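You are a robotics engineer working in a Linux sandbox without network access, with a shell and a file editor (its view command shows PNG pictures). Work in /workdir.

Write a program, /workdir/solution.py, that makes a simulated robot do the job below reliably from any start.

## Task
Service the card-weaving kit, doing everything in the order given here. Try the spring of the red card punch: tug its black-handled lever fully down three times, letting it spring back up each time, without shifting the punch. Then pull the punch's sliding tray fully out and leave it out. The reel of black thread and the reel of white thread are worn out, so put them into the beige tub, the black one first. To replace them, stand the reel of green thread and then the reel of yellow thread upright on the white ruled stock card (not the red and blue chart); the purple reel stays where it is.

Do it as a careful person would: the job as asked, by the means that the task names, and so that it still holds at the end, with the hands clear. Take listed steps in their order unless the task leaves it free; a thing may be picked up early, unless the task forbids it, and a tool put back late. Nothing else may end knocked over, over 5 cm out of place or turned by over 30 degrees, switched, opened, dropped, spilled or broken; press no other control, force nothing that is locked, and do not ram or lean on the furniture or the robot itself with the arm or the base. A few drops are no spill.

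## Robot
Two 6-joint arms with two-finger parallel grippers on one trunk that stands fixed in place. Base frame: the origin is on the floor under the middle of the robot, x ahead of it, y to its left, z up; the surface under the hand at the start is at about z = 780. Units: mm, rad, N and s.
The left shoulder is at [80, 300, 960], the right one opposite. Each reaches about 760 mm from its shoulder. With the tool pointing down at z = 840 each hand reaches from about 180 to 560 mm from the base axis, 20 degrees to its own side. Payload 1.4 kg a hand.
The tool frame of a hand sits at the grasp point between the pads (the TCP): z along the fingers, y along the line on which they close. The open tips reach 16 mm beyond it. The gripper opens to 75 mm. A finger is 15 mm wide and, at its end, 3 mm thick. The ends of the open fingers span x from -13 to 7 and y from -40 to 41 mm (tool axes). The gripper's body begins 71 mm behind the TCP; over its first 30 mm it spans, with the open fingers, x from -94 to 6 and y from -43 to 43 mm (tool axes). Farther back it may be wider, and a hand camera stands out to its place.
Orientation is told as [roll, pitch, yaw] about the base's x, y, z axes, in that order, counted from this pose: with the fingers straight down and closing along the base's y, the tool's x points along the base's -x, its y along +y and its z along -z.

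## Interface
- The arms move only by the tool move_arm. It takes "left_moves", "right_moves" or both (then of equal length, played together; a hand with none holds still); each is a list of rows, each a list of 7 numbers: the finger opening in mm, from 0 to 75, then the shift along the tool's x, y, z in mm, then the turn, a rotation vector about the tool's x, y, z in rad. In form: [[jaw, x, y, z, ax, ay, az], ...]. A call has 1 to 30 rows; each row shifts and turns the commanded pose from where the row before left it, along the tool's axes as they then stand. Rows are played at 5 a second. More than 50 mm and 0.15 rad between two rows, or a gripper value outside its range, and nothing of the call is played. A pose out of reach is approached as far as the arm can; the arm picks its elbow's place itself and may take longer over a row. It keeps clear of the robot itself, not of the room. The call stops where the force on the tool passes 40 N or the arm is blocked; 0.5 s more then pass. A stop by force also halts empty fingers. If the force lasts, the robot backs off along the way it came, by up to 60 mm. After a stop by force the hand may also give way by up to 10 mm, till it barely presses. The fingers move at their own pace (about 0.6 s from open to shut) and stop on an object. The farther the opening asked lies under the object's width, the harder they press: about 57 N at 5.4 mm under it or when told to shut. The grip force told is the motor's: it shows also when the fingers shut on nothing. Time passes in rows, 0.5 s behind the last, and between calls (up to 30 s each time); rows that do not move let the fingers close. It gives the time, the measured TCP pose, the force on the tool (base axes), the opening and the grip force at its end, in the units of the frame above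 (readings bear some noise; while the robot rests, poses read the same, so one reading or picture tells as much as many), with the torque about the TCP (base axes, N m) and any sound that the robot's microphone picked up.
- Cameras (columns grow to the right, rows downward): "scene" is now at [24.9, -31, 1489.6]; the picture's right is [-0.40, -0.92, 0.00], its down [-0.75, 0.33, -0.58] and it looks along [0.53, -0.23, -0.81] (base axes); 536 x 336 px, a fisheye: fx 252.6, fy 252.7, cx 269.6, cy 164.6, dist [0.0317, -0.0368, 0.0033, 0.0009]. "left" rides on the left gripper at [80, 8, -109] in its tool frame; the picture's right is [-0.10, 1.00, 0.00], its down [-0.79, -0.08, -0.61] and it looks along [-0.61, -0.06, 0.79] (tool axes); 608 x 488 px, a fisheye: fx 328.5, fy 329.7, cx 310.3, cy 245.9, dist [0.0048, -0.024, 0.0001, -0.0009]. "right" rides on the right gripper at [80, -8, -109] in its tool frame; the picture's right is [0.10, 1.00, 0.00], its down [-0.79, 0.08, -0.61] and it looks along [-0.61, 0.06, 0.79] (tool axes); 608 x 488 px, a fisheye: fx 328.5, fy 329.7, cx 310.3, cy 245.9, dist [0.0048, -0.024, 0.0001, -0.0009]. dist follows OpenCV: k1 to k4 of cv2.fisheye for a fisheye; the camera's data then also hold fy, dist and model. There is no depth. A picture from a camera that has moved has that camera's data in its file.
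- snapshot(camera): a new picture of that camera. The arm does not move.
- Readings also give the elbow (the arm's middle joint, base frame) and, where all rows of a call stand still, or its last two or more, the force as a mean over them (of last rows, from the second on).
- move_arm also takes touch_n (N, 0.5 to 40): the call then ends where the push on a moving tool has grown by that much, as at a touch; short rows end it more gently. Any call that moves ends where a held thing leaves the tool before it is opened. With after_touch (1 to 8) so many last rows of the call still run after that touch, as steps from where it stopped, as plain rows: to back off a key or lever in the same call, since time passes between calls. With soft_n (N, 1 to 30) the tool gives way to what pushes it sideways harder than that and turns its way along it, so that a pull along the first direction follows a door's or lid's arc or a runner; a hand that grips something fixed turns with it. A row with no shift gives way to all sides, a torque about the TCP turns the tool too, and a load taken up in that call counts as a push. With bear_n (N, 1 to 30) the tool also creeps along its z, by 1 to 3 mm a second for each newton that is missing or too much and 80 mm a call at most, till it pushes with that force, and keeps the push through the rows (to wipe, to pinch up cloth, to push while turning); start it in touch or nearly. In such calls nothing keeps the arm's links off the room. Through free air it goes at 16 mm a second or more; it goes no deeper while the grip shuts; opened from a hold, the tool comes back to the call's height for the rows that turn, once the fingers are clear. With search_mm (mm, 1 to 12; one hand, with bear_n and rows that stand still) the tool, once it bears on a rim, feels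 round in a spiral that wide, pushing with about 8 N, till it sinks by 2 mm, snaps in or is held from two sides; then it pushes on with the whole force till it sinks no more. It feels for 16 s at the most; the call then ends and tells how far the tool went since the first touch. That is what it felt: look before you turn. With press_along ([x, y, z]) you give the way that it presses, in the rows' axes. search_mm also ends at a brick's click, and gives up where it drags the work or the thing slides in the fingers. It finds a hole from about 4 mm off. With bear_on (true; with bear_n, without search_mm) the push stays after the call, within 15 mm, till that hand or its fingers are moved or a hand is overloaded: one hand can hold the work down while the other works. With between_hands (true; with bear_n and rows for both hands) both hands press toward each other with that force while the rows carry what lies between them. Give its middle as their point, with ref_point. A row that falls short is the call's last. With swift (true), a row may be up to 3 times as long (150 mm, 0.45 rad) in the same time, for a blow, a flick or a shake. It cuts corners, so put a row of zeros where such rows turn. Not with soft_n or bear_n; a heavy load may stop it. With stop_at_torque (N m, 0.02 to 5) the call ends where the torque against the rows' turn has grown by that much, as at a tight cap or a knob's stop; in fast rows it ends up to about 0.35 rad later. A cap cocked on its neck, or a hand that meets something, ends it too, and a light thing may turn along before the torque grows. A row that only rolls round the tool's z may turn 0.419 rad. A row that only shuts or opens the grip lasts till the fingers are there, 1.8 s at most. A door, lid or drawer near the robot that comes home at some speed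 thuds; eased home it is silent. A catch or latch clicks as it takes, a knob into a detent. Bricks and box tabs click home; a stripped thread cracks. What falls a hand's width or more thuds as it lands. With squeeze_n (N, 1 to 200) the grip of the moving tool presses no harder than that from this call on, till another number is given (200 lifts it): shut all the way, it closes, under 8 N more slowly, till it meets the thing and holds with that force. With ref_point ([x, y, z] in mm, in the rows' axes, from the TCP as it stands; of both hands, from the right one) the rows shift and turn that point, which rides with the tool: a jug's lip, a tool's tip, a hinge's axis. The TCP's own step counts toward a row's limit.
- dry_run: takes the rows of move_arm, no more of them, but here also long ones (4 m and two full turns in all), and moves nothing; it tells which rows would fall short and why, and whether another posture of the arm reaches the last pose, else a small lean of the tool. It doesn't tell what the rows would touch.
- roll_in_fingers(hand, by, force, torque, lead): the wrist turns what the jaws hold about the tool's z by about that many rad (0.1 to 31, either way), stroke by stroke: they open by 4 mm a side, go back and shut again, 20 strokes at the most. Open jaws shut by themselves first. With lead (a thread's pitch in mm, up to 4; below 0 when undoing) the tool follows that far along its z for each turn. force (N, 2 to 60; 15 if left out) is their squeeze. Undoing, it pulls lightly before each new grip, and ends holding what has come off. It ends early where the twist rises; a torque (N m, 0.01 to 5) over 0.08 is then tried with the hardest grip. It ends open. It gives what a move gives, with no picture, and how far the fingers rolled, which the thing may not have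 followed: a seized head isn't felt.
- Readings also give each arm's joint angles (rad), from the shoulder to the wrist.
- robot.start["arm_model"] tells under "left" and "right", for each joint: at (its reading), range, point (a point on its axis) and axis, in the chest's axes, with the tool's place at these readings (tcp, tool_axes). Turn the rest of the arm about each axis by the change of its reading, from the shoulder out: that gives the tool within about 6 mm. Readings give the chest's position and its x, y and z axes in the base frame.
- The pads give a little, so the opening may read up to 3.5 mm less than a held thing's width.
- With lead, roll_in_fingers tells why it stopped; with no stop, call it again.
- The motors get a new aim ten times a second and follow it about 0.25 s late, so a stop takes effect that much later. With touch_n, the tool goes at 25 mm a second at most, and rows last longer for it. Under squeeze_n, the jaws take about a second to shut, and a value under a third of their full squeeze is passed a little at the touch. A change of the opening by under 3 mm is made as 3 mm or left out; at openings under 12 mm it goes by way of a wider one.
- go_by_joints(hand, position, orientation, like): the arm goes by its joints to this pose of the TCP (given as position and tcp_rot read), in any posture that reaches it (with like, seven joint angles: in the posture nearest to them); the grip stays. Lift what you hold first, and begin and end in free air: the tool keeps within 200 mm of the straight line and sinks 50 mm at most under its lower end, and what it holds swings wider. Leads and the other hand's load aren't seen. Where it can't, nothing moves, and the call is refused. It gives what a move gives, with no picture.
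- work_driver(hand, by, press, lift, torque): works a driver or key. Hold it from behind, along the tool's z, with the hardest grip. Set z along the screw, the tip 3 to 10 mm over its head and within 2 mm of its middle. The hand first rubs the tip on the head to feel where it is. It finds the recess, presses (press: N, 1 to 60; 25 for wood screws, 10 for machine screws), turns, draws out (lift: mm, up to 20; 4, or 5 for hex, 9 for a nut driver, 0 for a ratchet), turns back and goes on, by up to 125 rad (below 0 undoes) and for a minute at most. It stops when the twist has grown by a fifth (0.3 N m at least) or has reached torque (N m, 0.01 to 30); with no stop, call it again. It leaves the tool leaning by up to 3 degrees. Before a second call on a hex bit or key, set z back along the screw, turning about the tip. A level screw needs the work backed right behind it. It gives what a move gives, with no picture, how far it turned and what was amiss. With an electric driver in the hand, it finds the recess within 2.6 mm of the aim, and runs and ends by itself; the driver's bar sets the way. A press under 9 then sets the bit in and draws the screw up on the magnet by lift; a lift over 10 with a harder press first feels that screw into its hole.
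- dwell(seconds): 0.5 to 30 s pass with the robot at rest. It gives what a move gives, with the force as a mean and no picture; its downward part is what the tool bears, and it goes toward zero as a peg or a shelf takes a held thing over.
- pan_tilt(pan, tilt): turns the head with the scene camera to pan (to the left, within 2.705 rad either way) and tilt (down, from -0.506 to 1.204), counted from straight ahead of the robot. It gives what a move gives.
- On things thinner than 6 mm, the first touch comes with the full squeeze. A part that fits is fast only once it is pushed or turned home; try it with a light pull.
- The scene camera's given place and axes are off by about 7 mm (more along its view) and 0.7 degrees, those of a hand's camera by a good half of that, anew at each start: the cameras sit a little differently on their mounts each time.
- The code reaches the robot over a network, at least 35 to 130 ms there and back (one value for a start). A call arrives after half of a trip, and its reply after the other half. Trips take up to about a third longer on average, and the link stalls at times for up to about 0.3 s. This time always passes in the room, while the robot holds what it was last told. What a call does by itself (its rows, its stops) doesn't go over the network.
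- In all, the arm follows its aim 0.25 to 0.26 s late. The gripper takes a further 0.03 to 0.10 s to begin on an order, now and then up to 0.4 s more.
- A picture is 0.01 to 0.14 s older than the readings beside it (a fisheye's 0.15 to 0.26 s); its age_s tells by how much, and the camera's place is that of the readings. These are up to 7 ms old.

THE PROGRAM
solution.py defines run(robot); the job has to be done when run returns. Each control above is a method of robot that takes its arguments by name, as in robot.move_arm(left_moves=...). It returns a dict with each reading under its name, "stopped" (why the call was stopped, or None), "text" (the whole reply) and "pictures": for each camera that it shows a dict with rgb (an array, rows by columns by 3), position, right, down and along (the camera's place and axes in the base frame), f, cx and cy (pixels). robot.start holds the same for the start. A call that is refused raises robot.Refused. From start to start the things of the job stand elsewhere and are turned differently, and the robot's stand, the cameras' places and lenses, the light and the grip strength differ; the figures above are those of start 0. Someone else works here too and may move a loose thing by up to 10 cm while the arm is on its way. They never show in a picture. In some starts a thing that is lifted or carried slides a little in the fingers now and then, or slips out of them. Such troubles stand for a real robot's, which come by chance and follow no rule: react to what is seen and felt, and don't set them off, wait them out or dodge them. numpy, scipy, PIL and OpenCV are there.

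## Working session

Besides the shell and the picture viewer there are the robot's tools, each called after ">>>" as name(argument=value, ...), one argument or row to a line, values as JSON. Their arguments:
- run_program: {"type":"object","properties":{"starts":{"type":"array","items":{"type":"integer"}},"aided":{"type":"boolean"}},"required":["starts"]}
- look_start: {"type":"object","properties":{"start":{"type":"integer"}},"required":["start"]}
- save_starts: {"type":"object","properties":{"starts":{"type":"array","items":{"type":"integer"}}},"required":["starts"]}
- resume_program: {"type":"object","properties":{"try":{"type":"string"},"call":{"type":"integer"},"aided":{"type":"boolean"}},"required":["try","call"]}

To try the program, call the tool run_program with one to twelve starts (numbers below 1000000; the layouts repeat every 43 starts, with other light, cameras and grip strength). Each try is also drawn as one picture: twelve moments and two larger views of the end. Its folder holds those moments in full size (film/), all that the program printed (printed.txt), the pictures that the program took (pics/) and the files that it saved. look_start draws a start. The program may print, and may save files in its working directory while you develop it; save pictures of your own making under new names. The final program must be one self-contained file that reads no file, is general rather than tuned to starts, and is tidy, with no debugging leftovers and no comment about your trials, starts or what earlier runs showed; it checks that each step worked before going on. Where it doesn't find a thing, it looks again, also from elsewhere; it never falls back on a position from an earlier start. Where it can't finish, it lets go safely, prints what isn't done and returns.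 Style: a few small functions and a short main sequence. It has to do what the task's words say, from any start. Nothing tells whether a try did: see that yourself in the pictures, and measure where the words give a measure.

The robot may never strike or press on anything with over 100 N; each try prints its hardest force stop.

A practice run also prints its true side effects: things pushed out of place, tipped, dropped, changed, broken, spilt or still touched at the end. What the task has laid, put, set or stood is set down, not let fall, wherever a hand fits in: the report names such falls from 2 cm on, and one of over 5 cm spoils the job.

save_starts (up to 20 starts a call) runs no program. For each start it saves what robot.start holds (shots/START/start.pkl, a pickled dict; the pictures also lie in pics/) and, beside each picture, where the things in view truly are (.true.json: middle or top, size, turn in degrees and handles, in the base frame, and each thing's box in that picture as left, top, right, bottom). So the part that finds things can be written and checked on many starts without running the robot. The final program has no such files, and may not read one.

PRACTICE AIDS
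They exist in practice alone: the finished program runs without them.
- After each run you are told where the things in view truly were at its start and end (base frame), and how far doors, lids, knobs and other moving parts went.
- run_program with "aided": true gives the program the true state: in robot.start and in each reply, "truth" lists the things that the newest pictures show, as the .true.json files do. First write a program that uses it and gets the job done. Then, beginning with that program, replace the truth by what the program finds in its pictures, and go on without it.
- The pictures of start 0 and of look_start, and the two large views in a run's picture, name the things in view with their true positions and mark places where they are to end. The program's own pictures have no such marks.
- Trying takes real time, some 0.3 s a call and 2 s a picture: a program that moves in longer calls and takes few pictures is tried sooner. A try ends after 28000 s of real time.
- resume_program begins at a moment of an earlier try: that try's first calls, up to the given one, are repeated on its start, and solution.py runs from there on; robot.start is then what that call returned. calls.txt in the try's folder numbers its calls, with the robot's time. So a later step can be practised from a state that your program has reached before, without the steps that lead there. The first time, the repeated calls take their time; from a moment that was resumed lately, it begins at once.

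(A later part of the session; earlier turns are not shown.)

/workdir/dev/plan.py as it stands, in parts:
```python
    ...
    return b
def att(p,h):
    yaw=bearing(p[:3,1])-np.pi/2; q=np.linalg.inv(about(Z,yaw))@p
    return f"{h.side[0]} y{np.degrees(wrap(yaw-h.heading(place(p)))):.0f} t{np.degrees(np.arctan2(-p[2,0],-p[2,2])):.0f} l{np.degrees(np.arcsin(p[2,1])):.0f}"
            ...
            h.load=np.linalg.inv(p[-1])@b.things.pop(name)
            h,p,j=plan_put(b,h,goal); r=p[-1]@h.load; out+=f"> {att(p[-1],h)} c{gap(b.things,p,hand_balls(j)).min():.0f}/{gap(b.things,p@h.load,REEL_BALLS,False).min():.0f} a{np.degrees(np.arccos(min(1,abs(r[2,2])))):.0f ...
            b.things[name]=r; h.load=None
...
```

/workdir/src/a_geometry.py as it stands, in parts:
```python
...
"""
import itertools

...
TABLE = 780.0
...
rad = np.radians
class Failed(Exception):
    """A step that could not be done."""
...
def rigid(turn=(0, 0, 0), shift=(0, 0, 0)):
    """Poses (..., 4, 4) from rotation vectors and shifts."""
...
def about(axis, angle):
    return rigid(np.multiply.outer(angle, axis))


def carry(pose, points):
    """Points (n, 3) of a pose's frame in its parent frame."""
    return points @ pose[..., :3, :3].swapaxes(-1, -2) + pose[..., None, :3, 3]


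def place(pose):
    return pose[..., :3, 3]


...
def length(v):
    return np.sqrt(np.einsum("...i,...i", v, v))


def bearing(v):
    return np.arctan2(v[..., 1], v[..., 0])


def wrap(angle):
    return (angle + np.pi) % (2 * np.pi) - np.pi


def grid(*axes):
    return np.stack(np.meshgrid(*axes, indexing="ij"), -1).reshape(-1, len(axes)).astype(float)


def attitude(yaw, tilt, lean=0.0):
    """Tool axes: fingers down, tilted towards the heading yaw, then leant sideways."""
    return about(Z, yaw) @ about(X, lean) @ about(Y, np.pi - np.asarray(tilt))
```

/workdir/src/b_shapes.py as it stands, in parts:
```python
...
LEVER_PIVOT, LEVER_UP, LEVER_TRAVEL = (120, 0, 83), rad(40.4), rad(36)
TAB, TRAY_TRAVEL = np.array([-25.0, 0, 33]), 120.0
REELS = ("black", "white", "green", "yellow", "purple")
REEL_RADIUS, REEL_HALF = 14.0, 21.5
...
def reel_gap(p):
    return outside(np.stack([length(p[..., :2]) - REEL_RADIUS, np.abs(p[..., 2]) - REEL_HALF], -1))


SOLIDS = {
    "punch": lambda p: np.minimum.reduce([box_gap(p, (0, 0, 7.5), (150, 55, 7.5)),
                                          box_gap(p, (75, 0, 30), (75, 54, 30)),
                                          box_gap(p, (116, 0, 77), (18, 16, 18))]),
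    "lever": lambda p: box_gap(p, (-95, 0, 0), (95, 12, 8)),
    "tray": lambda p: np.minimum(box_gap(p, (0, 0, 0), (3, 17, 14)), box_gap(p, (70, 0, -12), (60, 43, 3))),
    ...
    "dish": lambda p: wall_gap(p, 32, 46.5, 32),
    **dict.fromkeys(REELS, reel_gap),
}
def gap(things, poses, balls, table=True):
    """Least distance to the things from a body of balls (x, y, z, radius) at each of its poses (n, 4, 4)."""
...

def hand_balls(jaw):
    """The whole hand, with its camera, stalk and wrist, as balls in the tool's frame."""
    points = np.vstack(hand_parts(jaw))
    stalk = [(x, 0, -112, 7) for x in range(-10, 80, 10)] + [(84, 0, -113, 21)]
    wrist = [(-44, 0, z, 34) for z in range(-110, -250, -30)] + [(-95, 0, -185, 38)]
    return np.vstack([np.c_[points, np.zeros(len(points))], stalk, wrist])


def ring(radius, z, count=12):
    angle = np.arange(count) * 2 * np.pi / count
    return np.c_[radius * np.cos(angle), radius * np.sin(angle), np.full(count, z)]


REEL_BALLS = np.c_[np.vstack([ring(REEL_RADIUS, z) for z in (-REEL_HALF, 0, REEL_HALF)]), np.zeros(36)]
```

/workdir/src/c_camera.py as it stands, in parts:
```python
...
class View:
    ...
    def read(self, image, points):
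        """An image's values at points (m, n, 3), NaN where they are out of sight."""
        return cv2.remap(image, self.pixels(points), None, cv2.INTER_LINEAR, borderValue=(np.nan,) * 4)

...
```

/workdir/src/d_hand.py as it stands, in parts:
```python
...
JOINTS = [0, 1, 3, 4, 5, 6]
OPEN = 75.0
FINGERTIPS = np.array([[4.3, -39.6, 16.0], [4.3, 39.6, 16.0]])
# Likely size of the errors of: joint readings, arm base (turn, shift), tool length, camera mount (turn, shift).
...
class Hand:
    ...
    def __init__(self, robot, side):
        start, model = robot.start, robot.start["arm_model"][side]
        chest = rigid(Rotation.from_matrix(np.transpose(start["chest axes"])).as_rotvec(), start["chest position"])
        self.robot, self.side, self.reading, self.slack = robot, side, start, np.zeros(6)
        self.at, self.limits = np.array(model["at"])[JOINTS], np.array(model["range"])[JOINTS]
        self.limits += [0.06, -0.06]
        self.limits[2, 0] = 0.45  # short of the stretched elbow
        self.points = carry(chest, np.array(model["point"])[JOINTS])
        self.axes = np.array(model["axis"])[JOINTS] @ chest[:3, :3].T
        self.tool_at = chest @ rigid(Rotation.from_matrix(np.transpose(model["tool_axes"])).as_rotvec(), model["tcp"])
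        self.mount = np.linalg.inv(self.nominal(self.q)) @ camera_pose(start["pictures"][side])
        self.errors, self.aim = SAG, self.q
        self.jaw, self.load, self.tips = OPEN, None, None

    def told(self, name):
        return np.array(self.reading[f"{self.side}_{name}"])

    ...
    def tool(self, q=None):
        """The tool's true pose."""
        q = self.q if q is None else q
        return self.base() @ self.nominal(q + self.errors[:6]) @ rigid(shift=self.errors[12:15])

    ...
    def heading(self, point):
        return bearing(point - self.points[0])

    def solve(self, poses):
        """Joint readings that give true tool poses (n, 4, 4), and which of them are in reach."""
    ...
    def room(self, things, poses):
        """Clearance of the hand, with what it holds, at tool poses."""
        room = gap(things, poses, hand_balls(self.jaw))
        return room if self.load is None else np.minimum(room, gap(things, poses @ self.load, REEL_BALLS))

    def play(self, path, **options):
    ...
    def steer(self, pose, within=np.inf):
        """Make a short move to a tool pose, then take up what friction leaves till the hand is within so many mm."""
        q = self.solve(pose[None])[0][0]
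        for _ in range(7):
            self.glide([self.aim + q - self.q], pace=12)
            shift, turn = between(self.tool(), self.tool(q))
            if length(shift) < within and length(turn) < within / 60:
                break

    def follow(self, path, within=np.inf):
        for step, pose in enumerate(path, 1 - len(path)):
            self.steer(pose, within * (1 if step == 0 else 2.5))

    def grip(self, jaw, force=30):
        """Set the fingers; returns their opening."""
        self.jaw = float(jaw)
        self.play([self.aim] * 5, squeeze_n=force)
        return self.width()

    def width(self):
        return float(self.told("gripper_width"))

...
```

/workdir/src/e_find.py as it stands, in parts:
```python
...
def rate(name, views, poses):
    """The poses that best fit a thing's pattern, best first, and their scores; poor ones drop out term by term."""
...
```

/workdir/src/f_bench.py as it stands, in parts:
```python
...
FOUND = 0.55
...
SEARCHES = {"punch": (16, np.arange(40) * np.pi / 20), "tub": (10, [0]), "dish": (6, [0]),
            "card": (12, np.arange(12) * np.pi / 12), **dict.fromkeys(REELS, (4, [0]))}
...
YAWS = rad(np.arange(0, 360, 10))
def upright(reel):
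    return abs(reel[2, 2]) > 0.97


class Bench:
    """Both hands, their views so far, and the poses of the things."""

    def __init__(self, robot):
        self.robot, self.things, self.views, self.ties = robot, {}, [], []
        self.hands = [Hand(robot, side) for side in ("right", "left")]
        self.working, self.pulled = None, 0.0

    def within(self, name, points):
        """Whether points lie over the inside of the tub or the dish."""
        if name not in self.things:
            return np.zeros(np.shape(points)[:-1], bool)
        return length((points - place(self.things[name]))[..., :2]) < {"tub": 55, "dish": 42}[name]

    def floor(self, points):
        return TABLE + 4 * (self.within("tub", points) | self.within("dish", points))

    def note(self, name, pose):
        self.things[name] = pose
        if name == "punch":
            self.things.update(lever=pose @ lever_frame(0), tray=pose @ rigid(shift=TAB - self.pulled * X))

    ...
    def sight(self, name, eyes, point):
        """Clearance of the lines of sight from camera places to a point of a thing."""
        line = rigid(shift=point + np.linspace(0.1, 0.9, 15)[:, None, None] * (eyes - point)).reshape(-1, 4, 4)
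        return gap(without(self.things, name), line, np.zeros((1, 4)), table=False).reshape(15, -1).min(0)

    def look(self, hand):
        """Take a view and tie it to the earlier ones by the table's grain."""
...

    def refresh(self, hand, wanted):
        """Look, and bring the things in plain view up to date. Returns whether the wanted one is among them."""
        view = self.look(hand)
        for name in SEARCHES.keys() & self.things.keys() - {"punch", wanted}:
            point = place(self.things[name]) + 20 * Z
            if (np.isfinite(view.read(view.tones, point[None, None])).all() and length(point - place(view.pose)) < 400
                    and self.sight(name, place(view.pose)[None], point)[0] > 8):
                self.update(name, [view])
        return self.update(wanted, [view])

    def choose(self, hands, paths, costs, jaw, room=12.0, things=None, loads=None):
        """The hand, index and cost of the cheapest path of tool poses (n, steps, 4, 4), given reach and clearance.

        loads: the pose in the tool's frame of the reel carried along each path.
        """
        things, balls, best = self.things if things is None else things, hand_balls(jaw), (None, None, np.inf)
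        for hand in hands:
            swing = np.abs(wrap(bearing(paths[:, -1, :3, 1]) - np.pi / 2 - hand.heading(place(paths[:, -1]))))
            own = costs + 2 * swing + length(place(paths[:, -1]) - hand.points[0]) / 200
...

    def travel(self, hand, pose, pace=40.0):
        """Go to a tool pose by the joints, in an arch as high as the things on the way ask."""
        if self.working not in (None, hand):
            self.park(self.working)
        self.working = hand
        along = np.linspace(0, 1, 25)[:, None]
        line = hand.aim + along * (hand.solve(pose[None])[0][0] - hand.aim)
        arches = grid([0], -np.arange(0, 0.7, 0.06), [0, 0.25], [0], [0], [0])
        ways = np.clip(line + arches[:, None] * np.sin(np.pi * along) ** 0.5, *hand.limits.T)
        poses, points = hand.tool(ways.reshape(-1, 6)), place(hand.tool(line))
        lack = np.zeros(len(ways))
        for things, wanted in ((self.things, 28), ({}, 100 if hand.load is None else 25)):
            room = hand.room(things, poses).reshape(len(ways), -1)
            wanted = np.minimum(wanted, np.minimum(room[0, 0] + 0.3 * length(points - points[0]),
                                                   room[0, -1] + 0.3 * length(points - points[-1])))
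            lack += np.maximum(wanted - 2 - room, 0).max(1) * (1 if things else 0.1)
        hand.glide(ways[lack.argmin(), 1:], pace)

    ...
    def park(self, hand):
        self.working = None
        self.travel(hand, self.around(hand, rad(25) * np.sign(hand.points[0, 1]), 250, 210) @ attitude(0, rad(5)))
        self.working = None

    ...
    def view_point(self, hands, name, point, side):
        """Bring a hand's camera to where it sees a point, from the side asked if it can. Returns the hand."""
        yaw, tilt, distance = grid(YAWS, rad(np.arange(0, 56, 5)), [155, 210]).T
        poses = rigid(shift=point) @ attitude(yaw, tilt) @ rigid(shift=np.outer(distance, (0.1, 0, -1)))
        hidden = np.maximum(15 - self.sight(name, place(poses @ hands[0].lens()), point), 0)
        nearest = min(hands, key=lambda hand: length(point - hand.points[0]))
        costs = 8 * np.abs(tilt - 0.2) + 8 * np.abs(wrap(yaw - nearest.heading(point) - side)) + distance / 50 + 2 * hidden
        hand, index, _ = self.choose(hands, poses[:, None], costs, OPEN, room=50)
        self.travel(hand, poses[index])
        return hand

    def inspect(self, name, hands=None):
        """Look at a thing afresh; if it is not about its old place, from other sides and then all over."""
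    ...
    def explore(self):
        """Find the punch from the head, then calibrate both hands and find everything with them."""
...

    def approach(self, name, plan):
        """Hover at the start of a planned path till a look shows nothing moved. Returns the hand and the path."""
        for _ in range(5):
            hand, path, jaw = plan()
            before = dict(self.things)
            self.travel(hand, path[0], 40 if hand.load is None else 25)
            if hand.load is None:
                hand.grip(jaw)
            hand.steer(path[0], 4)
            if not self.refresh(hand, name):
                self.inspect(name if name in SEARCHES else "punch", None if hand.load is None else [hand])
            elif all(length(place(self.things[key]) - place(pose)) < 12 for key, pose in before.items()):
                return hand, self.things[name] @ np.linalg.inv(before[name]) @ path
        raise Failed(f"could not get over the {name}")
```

```bash
cd /workdir; python3 - <<'EOF'
s=open('src/b_shapes.py').read()
i=s.index('    **dict.fromkeys(REELS, reel_gap),'); j=s.index('def hand_balls')
s=s[:i]+'''    "gripped": lambda p: 2 * reel_gap(p),  # a reel between the open fingers needs only half the room
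    **dict.fromkeys(REELS, reel_gap),
}


def gaps(things, poses, balls):
    """Distances (1 + things, n) from a body of balls (x, y, z, radius) at n poses to the table and each thing."""
    points = carry(poses, balls[:, :3]).astype(np.float32)
    found = [points[..., 2] - TABLE]
    for name in things.keys() & SOLIDS.keys():
        local = (points - np.float32(place(things[name]))) @ np.float32(things[name][:3, :3])
        near = length(local) < balls[:, 3] + (100 if name in REELS else 240)
        found.append(np.full(near.shape, 99, np.float32))
        found[-1][near] = SOLIDS[name](local[near])
    return (np.array(found) - np.float32(balls[:, 3])).min(-1)


def crowding(clear, room):
    """The cost of clearances (things, n) that are less than the room wanted."""
    return np.where(clear > 0, (8 * np.maximum(1 - clear / room, 0)) ** 2, np.inf).sum(0)


def without(things, name):
    return {key: pose for key, pose in things.items() if key != name}


def hand_parts(jaw):
    """Points on the two fingers and the palm, in the tool's frame."""
    z, across, out = np.vstack([grid(np.arange(16, -72, -4), [0, 1], [0, 1]), grid(np.arange(16, -20, -5), [0.5], [0, 1])]).T
    back = np.interp(-z, [-16, 2, 44, 55, 71], [-5, -21, -50, -62, -94])
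    thick = np.interp(-z, [-16, 10, 55], [2.5, 7, 23])
    finger = np.c_[6 + (back - 6) * across, jaw / 2 + thick * out, z]
    return finger, finger * [1, -1, 1], grid(np.linspace(-94, 6, 6), np.linspace(-45, 45, 5), [-69, -101])


'''+s[j:]
open('src/b_shapes.py','w').write(s)

s=open('src/d_hand.py').read()
s=s.replace('''        room = gap(things, poses, hand_balls(self.jaw))
        return room if self.load is None else np.minimum(room, gap(things, poses @ self.load, REEL_BALLS))
''','''        room = gaps(things, poses, hand_balls(self.jaw)).min(0)
        return room if self.load is None else np.minimum(room, gaps(things, poses @ self.load, REEL_BALLS).min(0))
''')
s=s.replace('''            if length(shift) < within and length(turn) < within / 60:
                break

    def follow(self, path, within=np.inf):
        for step, pose in enumerate(path, 1 - len(path)):
            self.steer(pose, within * (1 if step == 0 else 2.5))
''','''            if length(shift) < within and length(turn) < within / 60 or self.borne() > TOUCH:
                break

    def follow(self, path, within):
        """Come down a path, most exactly at its end. Returns whether it got there without bearing on something."""
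        for left, pose in zip(range(len(path), 0, -1), path):
            self.steer(pose, within * min(left, 3))
            if self.borne() > TOUCH:
                return False
        return True

    def borne(self):
        return self.told("wrist_force")[2]
''')
s=s.replace("OPEN = 75.0\n","OPEN, TOUCH = 75.0, 6.5\n")
s=s.replace("self.jaw, self.load, self.tips = OPEN, None, None","self.jaw, self.held, self.load, self.tips = OPEN, None, None, None")
open('src/d_hand.py','w').write(s)

s=open('src/f_bench.py').read()
s=s.replace('''        return gap(without(self.things, name), line, np.zeros((1, 4)), table=False).reshape(15, -1).min(0)
''','''        return gaps(without(self.things, name), line, np.zeros((1, 4)))[1:].min(0, initial=99).reshape(15, -1).min(0)
''')
i=s.index('    def choose'); j=s.index('    def travel')
s=s[:i]+'''    def choose(self, hands, paths, costs, jaw, things, room=12.0, loads=None):
        """Cost, hand and index of the cheapest path of tool poses (n, steps, 4, 4), given reach and clearance.

        loads: the pose in the tool's frame of the reel that is carried along each path.
        """
        best, balls, goals = (np.inf, None, None), hand_balls(jaw), paths[:, -1]
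        for hand in hands:
            swing = np.abs(wrap(bearing(goals[:, :3, 1]) - np.pi / 2 - hand.heading(place(goals))))
            own = np.where(swing < 2.3, costs + 2 * swing + length(place(goals) - hand.points[0]) / 200, np.inf)
            for batch in np.array_split(np.argsort(own), len(own) // 400 + 1):
                worst = np.zeros(len(batch))
                for step in range(paths.shape[1])[::-1]:
                    batch, worst = (each[own[batch] + worst < best[0]] for each in (batch, worst))
                    if not len(batch):
                        break
                    q, reached = hand.solve(paths[batch, step])
                    batch, worst, q = batch[reached], worst[reached], q[reached]
                    cost = 20 * np.maximum(0.2 - np.minimum(q - hand.limits[:, 0], hand.limits[:, 1] - q).min(1), 0)
                    cost += crowding(gaps(things, paths[batch, step], balls), room)
                    if loads is not None:
                        clear = gaps(without(things, "gripped"), paths[batch, step] @ loads[batch], REEL_BALLS)
                        cost += crowding(clear[1:] + 2, 9)
                    worst = np.maximum(worst, cost)
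                if (own[batch] + worst < best[0]).any():
                    best = (own[batch] + worst).min(), hand, batch[(own[batch] + worst).argmin()]
        if best[1] is None:
            raise Failed("no clear way within reach")
        return best

'''+s[j:]
s=s.replace("hand, index, _ = self.choose(hands, poses[:, None], costs, OPEN, room=50)","_, hand, index = self.choose(hands, poses[:, None], costs, OPEN, self.things, room=50)")
s=s.replace('''        view = self.look(hand)
        for name in SEARCHES''','''        view = self.look(hand)
        if hand.held:
            self.feel_load(hand, view)
        for name in SEARCHES''')
s=s.replace('''    def refresh(self''','''    def feel_load(self, hand, view):
        """Check that a reel is still in the fingers, and see whether it has slid."""
        if hand.width() < 18:
            raise Failed(f"the {hand.held} reel has left the fingers")
        expected = hand.tool() @ hand.load
        x, z, pitch = grid(np.arange(-15, 16, 3), np.arange(-9, 22, 3), rad(np.arange(-40, 41, 10))).T
        slid = rigid(np.outer(pitch, Y), np.c_[x, 0 * x, z]) @ hand.load
        pose, score = fit(hand.held, [view], hand.tool() @ slid, 0.06, 1)
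        if score > max(FOUND, fit(hand.held, [view], expected[None], 0.02, 0.4)[1] + 0.05):
            hand.load = np.linalg.inv(hand.tool()) @ pose

    def refresh(self''')
i=s.index('    def approach')
s=s[:i]+'''    def approach(self, name, plan):
        """Hover at the start of a planned path till a look shows nothing moved. Returns the hand and the path."""
        for _ in range(5):
            hand, path, jaw = plan()
            before, load = dict(self.things), hand.load
            self.travel(hand, path[0], 25 if hand.held else 40)
            if not hand.held:
                hand.grip(jaw)
            hand.steer(path[0], 5)
            if not self.refresh(hand, name):
                self.inspect(name if name in SEARCHES else "punch", [hand] if hand.held else None)
            elif load is hand.load and all(length(place(self.things[key] - before[key])) < 12 for key in before):
                return hand, self.things[name] @ np.linalg.inv(before[name]) @ path
        raise Failed(f"could not get over the {name}")

    def withdraw(self, hand):
        """Back a hand out of wherever it is, by the clearest way up."""
        rise = 120 if self.within("tub", place(hand.tool())) else 50
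        slant, pitch = grid([0, 0.15, 0.3, 0.6, 1.5], [0, 0.2]).T
        ways = way_in(np.tile(hand.tool(), (len(slant), 1, 1)), rise, slant, pitch, 6)[:, -2::-1]
        poses = ways.reshape(-1, 4, 4)
        room = np.where(hand.solve(poses)[1], np.minimum(hand.room(self.things, poses), 15), -20)
        for pose in ways[room.reshape(len(ways), -1).sum(1).argmax()]:
            hand.steer(pose)
'''
s=s.replace('''class Bench:''','''def way_in(goals, rise, slant, pitch=0.0, steps=4):
    """Paths (n, steps, 4, 4) that come down by rise to goal poses, from slant back and tilted further by pitch."""
    share, back = np.linspace(1, 0, steps)[:, None], np.cross(Z, goals[:, :3, 1])
    shift = share[..., None] * rise * (Z + np.reshape(slant, (-1, 1)) * back)
    return (rigid(shift=shift) @ goals @ about(Y, -share * pitch)).swapaxes(0, 1)


class Bench:''')
open('src/f_bench.py','w').write(s)
EOF
cat > src/g_job.py <<'EOF'


# ---------------------------------------------------------------- the punch

def plan_lever(bench):
    """The way to the handle (4 poses), down its arc to a little past the stop, and off it (1 pose)."""
    rest = bench.things["lever"]
    pulled = np.r_[np.linspace(0, LEVER_TRAVEL, 7), LEVER_TRAVEL + rad(2)]
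    tilt, follow = grid(rad(np.arange(30, 76, 3)), [0, 0.3, 0.6]).T
    handle = rigid(shift=place(rest @ about(Y, -pulled) @ rigid(shift=-HANDLE * X)))
    arcs = handle @ attitude(bearing(rest[:3, 0]), tilt[:, None] + follow[:, None] * pulled) @ rigid(shift=3 * X)
    paths = np.concatenate([arcs[:, :1] @ rigid(shift=np.outer([-65, -40, -20], Z)), arcs,
                            arcs[:, -1:] @ rigid(shift=-50 * Z)], 1)
    _, hand, index = bench.choose(bench.hands, paths, 5 * np.abs(tilt - 0.75) - 3 * follow, 55,
                                  without(bench.things, "lever"), room=25)
    return hand, paths[index], 55


def lever_angle(bench, hand):
    """How far down the lever is, going by the hand that holds it."""
    x, _, z = place(np.linalg.inv(bench.things["lever"]) @ hand.tool() @ rigid(shift=-3 * X))
    return np.arctan2(-z, -x)


def tug_lever(bench):
    """Grip the handle, pull it down to its stop and let it spring back."""
    hand, path = bench.approach("lever", lambda: plan_lever(bench))
    if not hand.follow(path[1:4], 2.5) or not 15 < hand.grip(0, 45) < 28:
        raise Failed("the lever's handle was missed")
    for pose in path[4:-2]:
        hand.steer(pose)
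    for _ in range(6):
        before = lever_angle(bench, hand)
        hand.steer(path[-2])
        if before > LEVER_TRAVEL - rad(2.5) and lever_angle(bench, hand) < before + rad(0.4):
            break
    if lever_angle(bench, hand) < LEVER_TRAVEL - rad(2.5) or hand.width() < 15:
        raise Failed("the lever did not go fully down")
    hand.grip(55)
    hand.steer(path[-1])


def try_spring(bench):
    bench.inspect("punch")
    for _ in range(3):
        retry(bench, tug_lever)
    bench.approach("lever", lambda: plan_lever(bench))


def plan_tray(bench):
    """The way to the tab (4 poses), out along the runner, and up (1 pose)."""
    tab, left = bench.things["tray"], TRAY_TRAVEL - bench.pulled
    first, last, hurry, height = grid(rad(np.arange(25, 60, 3)), rad(np.arange(10, 50, 5)), [1, 1.5], [0, 4]).T
    share = np.linspace(0, 1, 7)
    tilts = first[:, None] + (last - first)[:, None] * np.minimum(hurry[:, None] * share, 1)
    pulls = (tab @ rigid(shift=np.outer(height, Z))[:, None] @ rigid(shift=np.outer(-left * share, X))
             @ attitude(0, tilts) @ rigid(shift=(2, 0, -6)))
    paths = np.concatenate([way_in(pulls[:, 0], 42, 0.6)[:, :-1], pulls, way_in(pulls[:, -1], 45, 0)[:, :1]], 1)
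    costs = 6 * np.abs(first - last) + 2 * np.abs(first - 0.7) + hurry + height / 4
    _, hand, index = bench.choose(bench.hands, paths, costs, 52, without(bench.things, "tray"), room=15)
    return hand, paths[index], 52


def pull_tray(bench):
    """Pinch the tray's tab, draw it to its stop and see that it stays there."""
    hand, path = bench.approach("tray", lambda: plan_tray(bench))
    if not hand.follow(path[1:4], 2) or not 26 < hand.grip(0, 30) < 40:
        raise Failed("the tray's tab was missed")
    out = -bench.things["punch"][:3, 0]
    for pose in path[4:-1]:
        hand.steer(pose)
    for _ in range(5):
        before = place(hand.tool())
        hand.steer(rigid(shift=4 * out) @ path[-2])
        if (before - place(path[-2])) @ out > -4 and (place(hand.tool()) - before) @ out < 0.7:
            break
    hand.grip(52)
    hand.steer(path[-1])
    slides = bench.things["punch"] @ rigid(shift=TAB - np.outer(np.arange(0, TRAY_TRAVEL + 6), X))
    tab = rate("tray", [bench.look(hand)], slides)[0][0]
    bench.pulled = (place(tab) - place(slides[0])) @ out
    bench.note("punch", bench.things["punch"])
    if bench.pulled < TRAY_TRAVEL - 6:
        raise Failed("the tray is not fully out")


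# ---------------------------------------------------------------- the reels

PICK_JAW, RELEASE_JAW = 46, {"tub": 36, "card": 46}


def standing_error(bench, hand, axes):
    """The least lean at which a hand can set a reel on the card, for each of its axes in the tool's frame."""
    yaw, tilt = grid(YAWS, rad(np.arange(-45, 51, 5))).T
    poses = rigid(shift=place(bench.things["card"]) + 50 * Z) @ attitude(yaw, tilt)
    ups = poses[hand.solve(poses)[1], 2, :3]
    return np.arccos(np.abs(axes @ ups.T).max(1, initial=0).clip(0, 1))


def plan_pick(bench, name, goal):
    """The way to a reel, for a hand and in a hold that can take it to its goal."""
    reel = bench.things[name]
    axis = reel[:3, 2] * np.copysign(1, reel[2, 2])
    yaw, tilt, lean = grid(YAWS, rad(np.arange(0 if upright(reel) else -45, 56, 5)), rad(np.arange(-24, 25, 8))).T
    turns = attitude(yaw, tilt, lean)
    askew = np.abs(np.arcsin(turns[:, :3, 1] @ axis))
    fair = askew < (0.43 if upright(reel) else 0.15)
    turns, costs = turns[fair], (4 * np.abs(tilt - 0.25) + 6 * np.abs(lean) + 25 * askew)[fair]
    which, along, slant = grid(np.arange(len(turns)), [4, 9, 13] if upright(reel) else [-7, 0, 7], [0, 0.4]).T
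    which = which.astype(int)
    goals = rigid(shift=place(reel) + np.outer(along, axis)) @ turns[which] @ rigid(shift=(2, 0, -9))
    costs = costs[which] + np.abs(along - 9 * upright(reel) * (goal == "tub")) / 3 + 2 * slant
    paths, loads, options = way_in(goals, 52, slant), np.linalg.inv(goals) @ reel, []
    things = {**without(bench.things, name), "gripped": reel}
    for hand in bench.hands:
        if goal == "card":
            extra = 400 * standing_error(bench, hand, axis @ turns[:, :3, :3])[which] ** 2
        else:
            extra = max(0, length((place(bench.things["tub"]) - hand.points[0])[:2]) - 690)
        with contextlib.suppress(Failed):
            options.append(bench.choose([hand], paths, costs + extra, PICK_JAW, things, loads=loads))
    if not options:
        raise Failed(f"no way to grip the {name} reel")
    _, hand, index = min(options, key=lambda option: option[0])
    return hand, paths[index], PICK_JAW


def plan_put(bench, hand, goal):
    """The way to set the held reel on the tub's floor, or upright on the card with room left for a second."""
    if goal == "card":
        exact = np.arctan(hand.load[0, 2] / hand.load[2, 2])
        yaw, tilt = grid(YAWS, exact + rad(np.arange(-20, 21, 5))).T
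        spots = grid([-38, -30, -15, 0, 15, 30, 38], [-12, 0, 12], [0])
        costs, spot_costs = 400 * (tilt - exact) ** 2, np.abs(np.abs(spots[:, 0]) - 30) / 5 + np.abs(spots[:, 1]) / 4
        rise, steps, ways = 52, 4, grid([0, 0.4], [0])
    else:
        yaw, tilt = grid(YAWS[::2], rad(np.arange(0, 56, 5))).T
        spots = np.vstack([ring(radius, z, count) for radius, count in ((0, 1), (14, 8), (24, 12)) for z in (3, 9, 15, 25)])
        costs, spot_costs = 4 * np.abs(tilt - 0.25), np.abs(length(spots[:, :2]) - 24) / 3 + (spots[:, 2] / 5) ** 2
        rise, steps, ways = 115, 7, np.array([(0, 0), (0.25, 0.1)])
    which, spot, way = grid(np.arange(len(yaw)), np.arange(len(spots)), np.arange(len(ways))).astype(int).T
    turns, spots = attitude(yaw, tilt), carry(bench.things[goal], spots)
    spots[:, 2] += bench.floor(spots) - TABLE
    feet = place(turns @ hand.load)
    feet[:, 2] = carry(turns @ hand.load, REEL_BALLS[:, :3])[..., 2].min(1)
    paths = way_in(rigid(shift=spots[spot] - feet[which]) @ turns[which], rise, *ways[way].T, steps)
    _, _, index = bench.choose([hand], paths, costs[which] + spot_costs[spot] + way, RELEASE_JAW[goal], bench.things,
                               loads=np.broadcast_to(hand.load, (len(paths), 4, 4)))
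    return hand, paths[index], hand.jaw


def pick(bench, name, goal):
    """Grip a reel and lift it. Returns the hand."""
    hand, path = bench.approach(name, lambda: plan_pick(bench, name, goal))
    if not hand.follow(path[1:], 1.6) or not 20 < hand.grip(0, 20) < 34:
        raise Failed(f"the {name} reel was missed")
    hand.held, hand.load = name, np.linalg.inv(hand.tool()) @ bench.things.pop(name)
    hand.load[1, 3] = 0
    for pose in path[-2::-1]:
        hand.steer(pose)
    bench.feel_load(hand, bench.look(hand))
    return hand


def let_go(bench, hand, jaw):
    bench.things[hand.held], hand.held, hand.load = hand.tool() @ hand.load, None, None
    hand.grip(jaw)


def put(bench, hand, goal):
    """Set the held reel down at its goal and back off."""
    name = hand.held
    hand, path = bench.approach(goal, lambda: plan_put(bench, hand, goal))
    hand.follow(path[1:], 2)
    if goal == "card":
        for _ in range(4):
            if hand.borne() < TOUCH - 1:
                hand.steer(rigid(shift=-3 * Z) @ hand.tool())
    if hand.width() < 18:
        raise Failed(f"the {name} reel has left the fingers")
    let_go(bench, hand, RELEASE_JAW[goal])
    for pose in path[-2::-1]:
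        if pose[2, 3] > hand.tool()[2, 3] + 5:
            hand.steer(pose)
        if goal == "tub" and pose is not None and abs(pose[2, 3] - path[-3][2, 3]) < 1:
            bench.look(hand)
    hand.grip(OPEN)


def arrived(bench, name, goal):
    reel = bench.things[name]
    if goal == "tub":
        return bench.within("tub", place(reel))
    x, y, _ = np.abs(place(np.linalg.inv(bench.things["card"]) @ reel))
    return upright(reel) and x < 63.5 - REEL_RADIUS and y < 38 - REEL_RADIUS


def move_reel(bench, name, goal):
    """Take a reel to its goal and see that it is there."""
    hand = bench.working
    if not (hand and hand.held):
        bench.inspect(name)
        if arrived(bench, name, goal):
            return
        hand = pick(bench, name, goal)
    put(bench, hand, goal)
    if goal == "card":
        bench.inspect(name)
    if not arrived(bench, name, goal):
        raise Failed(f"the {name} reel is not where it was put")


# ---------------------------------------------------------------- the job

def recover(bench):
    """After a mishap, free the working hand; a reel that it still holds stays in it."""
    hand = bench.working
    if hand is None:
        return
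    hand.reading = bench.robot.dwell(seconds=1.5)
    if hand.held and hand.width() < 18:
        name = hand.held
        let_go(bench, hand, PICK_JAW)
        below = place(bench.things[name])
        bench.things[name] = rigid(shift=[*below[:2], bench.floor(below) + REEL_HALF])
    elif not hand.held:
        hand.grip(max(hand.jaw, hand.width() + 16))
    bench.withdraw(hand)


def retry(bench, step, *arguments):
    for left in range(5)[::-1]:
        try:
            return step(bench, *arguments)
        except Failed as trouble:
            print(trouble)
            recover(bench)
            if not left:
                raise


def run(robot):
    bench = Bench(robot)
    bench.explore()
    try_spring(bench)
    retry(bench, pull_tray)
    for name, goal in (("black", "tub"), ("white", "tub"), ("green", "card"), ("yellow", "card")):
        retry(bench, move_reel, name, goal)
    bench.park(bench.working)
EOF
sed -i 's/^import itertools/import contextlib\nimport itertools/' src/a_geometry.py
sed -i 's/^LEVER_PIVOT, LEVER_UP, LEVER_TRAVEL = .*/LEVER_PIVOT, LEVER_UP, LEVER_TRAVEL, HANDLE = (120, 0, 83), rad(40.4), rad(36), 168.0/' src/b_shapes.py
python3 - <<'EOF'
s=open('/workdir/dev/plan.py').read()
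s=s.replace("def att(","def gap(t,p,b,table=True): return gaps(t,p,b)[0 if table else 1:].min(0)\ndef att(")
s=s.replace("r=p[-1]@h.load;","r=p[-1]@h.load; j=RELEASE_JAW[goal];").replace(" a{np.degrees(np.arccos(min(1,abs(r[2,2])))):.0f} | "," a{np.degrees(np.arccos(min(1,abs(r[2,2])))):.0f} h{carry(r,REEL_BALLS[:,:3])[:,2].min()-b.floor(place(r)):.0f} | ")
open('/workdir/dev/plan.py','w').write(s)
EOF
time (seq 0 32 | xargs -P2 -n17 python3 dev/plan.py | sed 's/ l0//g' | sort -n)
```

```text
0: lever l y23 t48> t71 c24 | tray l y24 t46> t45 c9 | black r y75 t20 l-8 c10 > r y6 t30 c10/7 a13 h3 | white r y78 t15 l-8 c8 > r y7 t15 c10/8 a8 h15 | green r y2 t15 c17 > r y-3 t15 c17/53 a0 h0 | yellow r y-4 t15 c17 > r y-5 t15 c16/32 a0 h0 |  12s
1: lever l y10 t42> t65 c31 | tray l y10 t46> t45 c9 | black l y-58 t35 c9 > l y-15 t50 c8/8 a15 h25 | white l y-56 t45 c11 > l y-15 t55 c4/-1 a10 h25 | green r y4 t15 c17 > r y3 t15 c17/50 a0 h0 | yellow r y-4 t15 c17 > r y-3 t15 c15/32 a0 h0 |  16s
2: lever l y17 t54> t65 c31 | tray l y18 t46> t45 c9 | black r y72 t45 l-16 c9 > r y24 t35 c11/12 a19 h3 | white r y55 t40 l-8 c7 > r y5 t25 c10/12 a17 h25 | green l y-0 t40 c15 > l y-1 t40 c15/99 a0 h0 | yellow r y5 t15 c17 > r y-2 t15 c17/32 a0 h0 |  12s
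3: lever l y20 t42> t65 c31 | tray l y21 t46> t45 c9 | black r y58 t15 c9 > r y-4 t30 c12/6 a15 h3 | white r y72 t15 c9 > r y-4 t10 c12/8 a5 h9 | green r y-2 t15 c17 > r y-3 t15 c17/99 a0 h0 | yellow r y-9 t25 c16 > r y1 t25 c16/32 a0 h0 |  12s
4: lever r y-26 t42> t65 c31 | tray r y-27 t46> t45 c9 | black r y84 t15 c10 > r y14 t30 c12/6 a15 h3 | white r y-93 t15 c10 > r y-6 t10 c10/8 a5 h9 | green r y-0 t15 c17 > r y4 t15 c17/65 a0 h0 | yellow r y2 t15 c17 > r y4 t15 c12/32 a0 h0 |  14s
5: lever l y21 t57> t57 c30 | tray l y22 t46> t35 c9 | black r y-94 t0 l24 c9 > r y0 t35 c9/4 a42 h15 | white r y59 t25 l-16 c8 > r y21 t30 c6/2 a17 h25 | green r y4 t20 c16 > r y-3 t20 c16/84 a0 h0 | yellow r y-3 t15 c17 > r y0 t15 c16/32 a0 h0 |  13s
6: lever l y13 t48> t71 c24 | tray l y13 t46> t45 c9 | black r y68 t50 l-16 c9 > r y13 t35 c11/10 a22 h3 | white r y60 t15 l-24 c7 > r y14 t10 c10/8 a24 h3 | green l y-3 t15 c17 > l y-2 t15 c17/99 a0 h0 | yellow r y50 t5 c13 > r y1 t10 c14/28 a5 h0 |  10s
7: lever l y19 t42> t65 c31 | tray l y19 t46> t45 c9 | black r y70 t30 l-8 c10 > r y8 t35 c11/9 a9 h9 | white r y63 t30 l-8 c8 > r y9 t20 c8/7 a13 h15 | green r y1 t35 c15 > r y-3 t35 c15/99 a0 h0 | yellow r y-5 t15 c17 > r y4 t15 c17/32 a0 h0 |  12s
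8: lever l y19 t42> t65 c31 | tray l y19 t46> t45 c9 | black r y80 t25 l-16 c10 > r y20 t30 c10/7 a17 h3 | white r y63 t15 l-16 c9 > r y22 t10 c10/6 a17 h3 | green r y5 t20 c16 > r y1 t20 c16/83 a0 h0 | yellow r y-5 t15 c17 > r y-2 t15 c14/32 a0 h0 |  12s
9: lever l y23 t48> t48 c31 | tray l y24 t46> t30 c9 | black r y75 t20 l-8 c10 > r y8 t30 c10/7 a13 h3 | white r y78 t15 l-8 c8 > r y9 t15 c10/8 a8 h15 | green l y-1 t15 c17 > l y-3 t15 c17/99 a0 h0 | yellow r y-3 t15 c17 > r y-5 t15 c15/33 a0 h0 |  12s
10: lever l y21 t57> t68 c29 | tray l y22 t46> t45 c9 | black r y-94 t0 l24 c9 > r y23 t30 c9/13 a38 h9 | white r y59 t15 l-16 c7 > r y-18 t25 c1/4 a19 h25 | green r y5 t20 c16 > r y-2 t20 c16/72 a0 h0 | yellow r y2 t15 c17 > r y3 t15 c17/32 a0 h0 |  14s
11: lever l y17 t54> t65 c31 | tray l y18 t46> t45 c9 | black r y72 t45 l-16 c9 > r y5 t35 c9/11 a19 h3 | white r y55 t40 l-8 c7 > r y5 t30 c7/13 a13 h25 | green r y5 t15 c17 > r y1 t15 c17/73 a0 h0 | yellow r y-1 t15 c17 > r y4 t15 c13/32 a0 h0 |  13s
12: lever l y21 t57> t68 c29 | tray l y22 t46> t45 c9 | black r y76 t35 l-16 c9 > r y-29 t45 c7/8 a19 h15 | white r y69 t20 l-16 c8 > r y-10 t35 c1/7 a22 h25 | green r y2 t15 c17 > r y-2 t15 c17/60 a0 h0 | yellow r y-4 t15 c17 > r y1 t15 c13/32 a0 h0 |  15s
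13: lever l y21 t57> t68 c29 | tray l y22 t46> t45 c9 | black r y66 t30 l-16 c7 > r y26 t40 c8/7 a19 h9 | white r y69 t20 l-16 c8 > r y7 t30 c3/4 a19 h25 | green r y-3 t30 c15 > r y4 t30 c15/99 a0 h0 | yellow r y-5 t15 c17 > r y-3 t15 c17/32 a0 h0 |  13s
14: lever l y23 t48> t48 c31 | tray l y24 t46> t20 c9 | black r y65 t20 l-8 c8 > r y4 t30 c10/7 a13 h3 | white r y78 t15 l-8 c8 > r y-37 t20 c6/6 a9 h15 | green r y-2 t15 c17 > r y-2 t15 c17/58 a0 h0 | yellow r y2 t15 c17 > r y-4 t15 c17/32 a0 h0 |  10s
15: lever l y20 t36> t59 c27 | tray l y21 t46> t45 c9 | black r y68 t20 c11 > r y-4 t30 c11/7 a10 h3 | white r y72 t15 c9 > r y-4 t15 c10/8 a0 h15 | green l y-3 t15 c17 > l y1 t15 c17/99 a0 h0 | yellow r y3 t15 c17 > r y2 t15 c17/32 a0 h0 |  11s
16: lever l y17 t54> t65 c31 | tray l y18 t46> t45 c9 | black r y72 t55 l-16 c3 > r y21 t35 c10/9 a25 h3 | white r y54 t15 l-24 c9 > r y23 t10 c10/7 a24 h3 | green r y-0 t35 c15 > r y0 t35 c15/99 a0 h0 | yellow r y-2 t15 c15 > r y4 t15 c17/32 a0 h0 |  9s
17: lever l y4 t42> t53 c27 | tray l y4 t46> t25 c9 | black r y47 t35 l-16 c7 > r y7 t35 c10/9 a16 h3 | white r y40 t30 l-16 c8 > r y7 t15 c10/5 a22 h9 | green l y-3 t15 c17 > l y-0 t15 c17/99 a0 h0 | yellow r y-6 t25 c15 > r y-1 t25 c15/33 a0 h0 |  12s
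18: lever l y17 t54> t65 c31 | tray l y18 t46> t45 c9 | black r y-99 t0 l24 c9 > r y15 t35 c7/13 a42 h15 | white r y55 t25 l-16 c8 FAILED no clear way within reach 12s
19: lever l y5 t42> t65 c31 | tray l y5 t46> t45 c9 | black r y52 t30 c10 > r y-4 t10 c12/14 a20 h3 | white r y54 t25 c9 > r y-4 t30 c11/7 a5 h9 | green l y3 t15 c17 > l y3 t15 c17/99 a0 h0 | yellow r y-2 t15 c17 > r y2 t15 c12/32 a0 h0 |  13s
20: lever l y16 t63> t63 c31 | tray l y17 t49> t45 c9 | black r y63 t45 l-24 c7 > r y-10 t50 c7/9 a24 h25 | white r y46 t40 l-16 c7 FAILED no clear way within reach 11s
21: lever l y17 t54> t65 c31 | tray l y18 t46> t45 c9 | black r y-99 t0 l24 c9 > r y-19 t20 c12/13 a31 h3 | white r y54 t15 l-24 c9 > r y-21 t10 c6/2 a24 h9 | green l y-12 t30 c11 > l y1 t30 c15/99 a0 h0 | yellow r y-0 t15 c17 > r y-2 t15 c12/32 a0 h0 |  13s
22: lever l y13 t48> t48 c31 | tray l y13 t46> t20 c9 | black r y47 t35 l-16 c6 > r y12 t40 c9/8 a17 h9 | white r y50 t30 l-16 c8 > r y13 t35 c3/8 a17 h25 | green l y-3 t15 c17 > l y-5 t15 c17/99 a0 h0 | yellow r y-4 t15 c17 > r y1 t15 c14/32 a0 h0 |  13s
23: lever l y17 t54> t65 c31 | tray l y18 t46> t45 c9 | black r y-99 t0 l24 c9 > r y18 t30 c9/13 a38 h9 | white r y54 t20 l-16 c7 > r y-23 t25 c2/5 a17 h25 | green r y-0 t15 c17 > r y-1 t15 c17/99 a0 h0 | yellow r y3 t15 c17 > r y5 t15 c14/32 a0 h0 |  14s
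24: lever l y20 t69> t69 c5 | tray l y21 t52> t35 c5 | black r y67 t35 l-24 c6 > r y-9 t45 c9/18 a26 h25 | white r y50 t40 l-16 c7 FAILED no clear way within reach 11s
25: lever l y17 t54> t65 c31 | tray l y18 t46> t45 c9 | black r y72 t45 l-16 c9 > r y-28 t40 c10/11 a17 h9 | white r y55 t40 l-8 c7 > r y12 t30 c7/10 a13 h25 | green r y-3 t15 c17 > r y-2 t15 c17/99 a0 h0 | yellow r y-3 t15 c17 > r y-5 t15 c16/32 a0 h0 |  13s
26: lever l y17 t54> t65 c31 | tray l y18 t46> t45 c9 | black r y62 t30 l-16 c7 > r y22 t35 c9/7 a17 h3 | white r y54 t20 l-16 c7 > r y24 t15 c9/8 a17 h9 | green r y1 t40 c15 > r y-2 t40 c15/56 a0 h0 | yellow r y-2 t15 c17 > r y2 t15 c14/23 a0 h0 |  11s
27: lever l y14 t42> t65 c31 | tray l y15 t46> t45 c9 | black r y-105 t0 l16 c9 > r y13 t20 c12/14 a25 h3 | white r y58 t15 l-16 c9 > r y-29 t15 c8/6 a16 h25 | green l y5 t30 c15 > l y-3 t30 c15/76 a0 h0 | yellow r y5 t15 c17 > r y0 t15 c12/32 a0 h0 |  13s
28: lever l y4 t42> t65 c24 | tray l y4 t46> t40 c9 | black r y57 t55 l-8 c9 > r y-6 t30 c11/17 a26 h3 | white r y50 t35 l-8 c8 > r y-6 t15 c17/5 a21 h25 | green l y1 t15 c17 > l y3 t15 c17/84 a0 h0 | yellow r y-2 t15 c17 > r y4 t15 c13/32 a0 h0 |  13s
29: lever l y19 t42> t65 c31 | tray l y19 t46> t45 c9 | black r y70 t30 l-8 c10 > r y9 t35 c11/9 a9 h9 | white r y63 t30 l-8 c8 > r y10 t15 c12/5 a17 h15 | green r y-4 t15 c17 > r y-3 t15 c17/99 a0 h0 | yellow r y-0 t15 c17 > r y1 t15 c17/32 a0 h0 |  13s
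30: lever l y17 t54> t65 c29 | tray l y18 t46> t45 c9 | black r y-99 t0 l24 c9 > r y20 t25 c10/12 a34 h3 | white r y54 t20 l-16 c7 > r y-20 t20 c5/5 a16 h25 | green r y-3 t15 c17 > r y1 t15 c17/58 a0 h0 | yellow r y5 t15 c17 > r y4 t15 c13/32 a0 h0 |  13s
31: lever l y19 t42> t65 c31 | tray l y19 t46> t45 c9 | black r y80 t20 l-16 c10 > r y21 t30 c11/6 a19 h3 | white r y63 t15 l-16 c9 > r y22 t10 c12/8 a17 h9 | green r y-0 t20 c16 > r y5 t20 c16/99 a0 h0 | yellow r y0 t15 c17 > r y-1 t15 c17/32 a0 h0 |  10s
32: lever l y19 t42> t65 c31 | tray l y19 t46> t45 c9 | black r y90 t10 l-16 c10 > r y-25 t25 c11/15 a22 h3 | white r y63 t20 l-8 c8 > r y-5 t10 c8/7 a13 h15 | green r y-1 t15 c17 > r y5 t15 c17/89 a0 h0 | yellow r y-3 t20 c14 > r y3 t20 c16/32 a0 h0 |  12s
real	3m32.534s
user	6m43.300s
sys	0m3.174s
```

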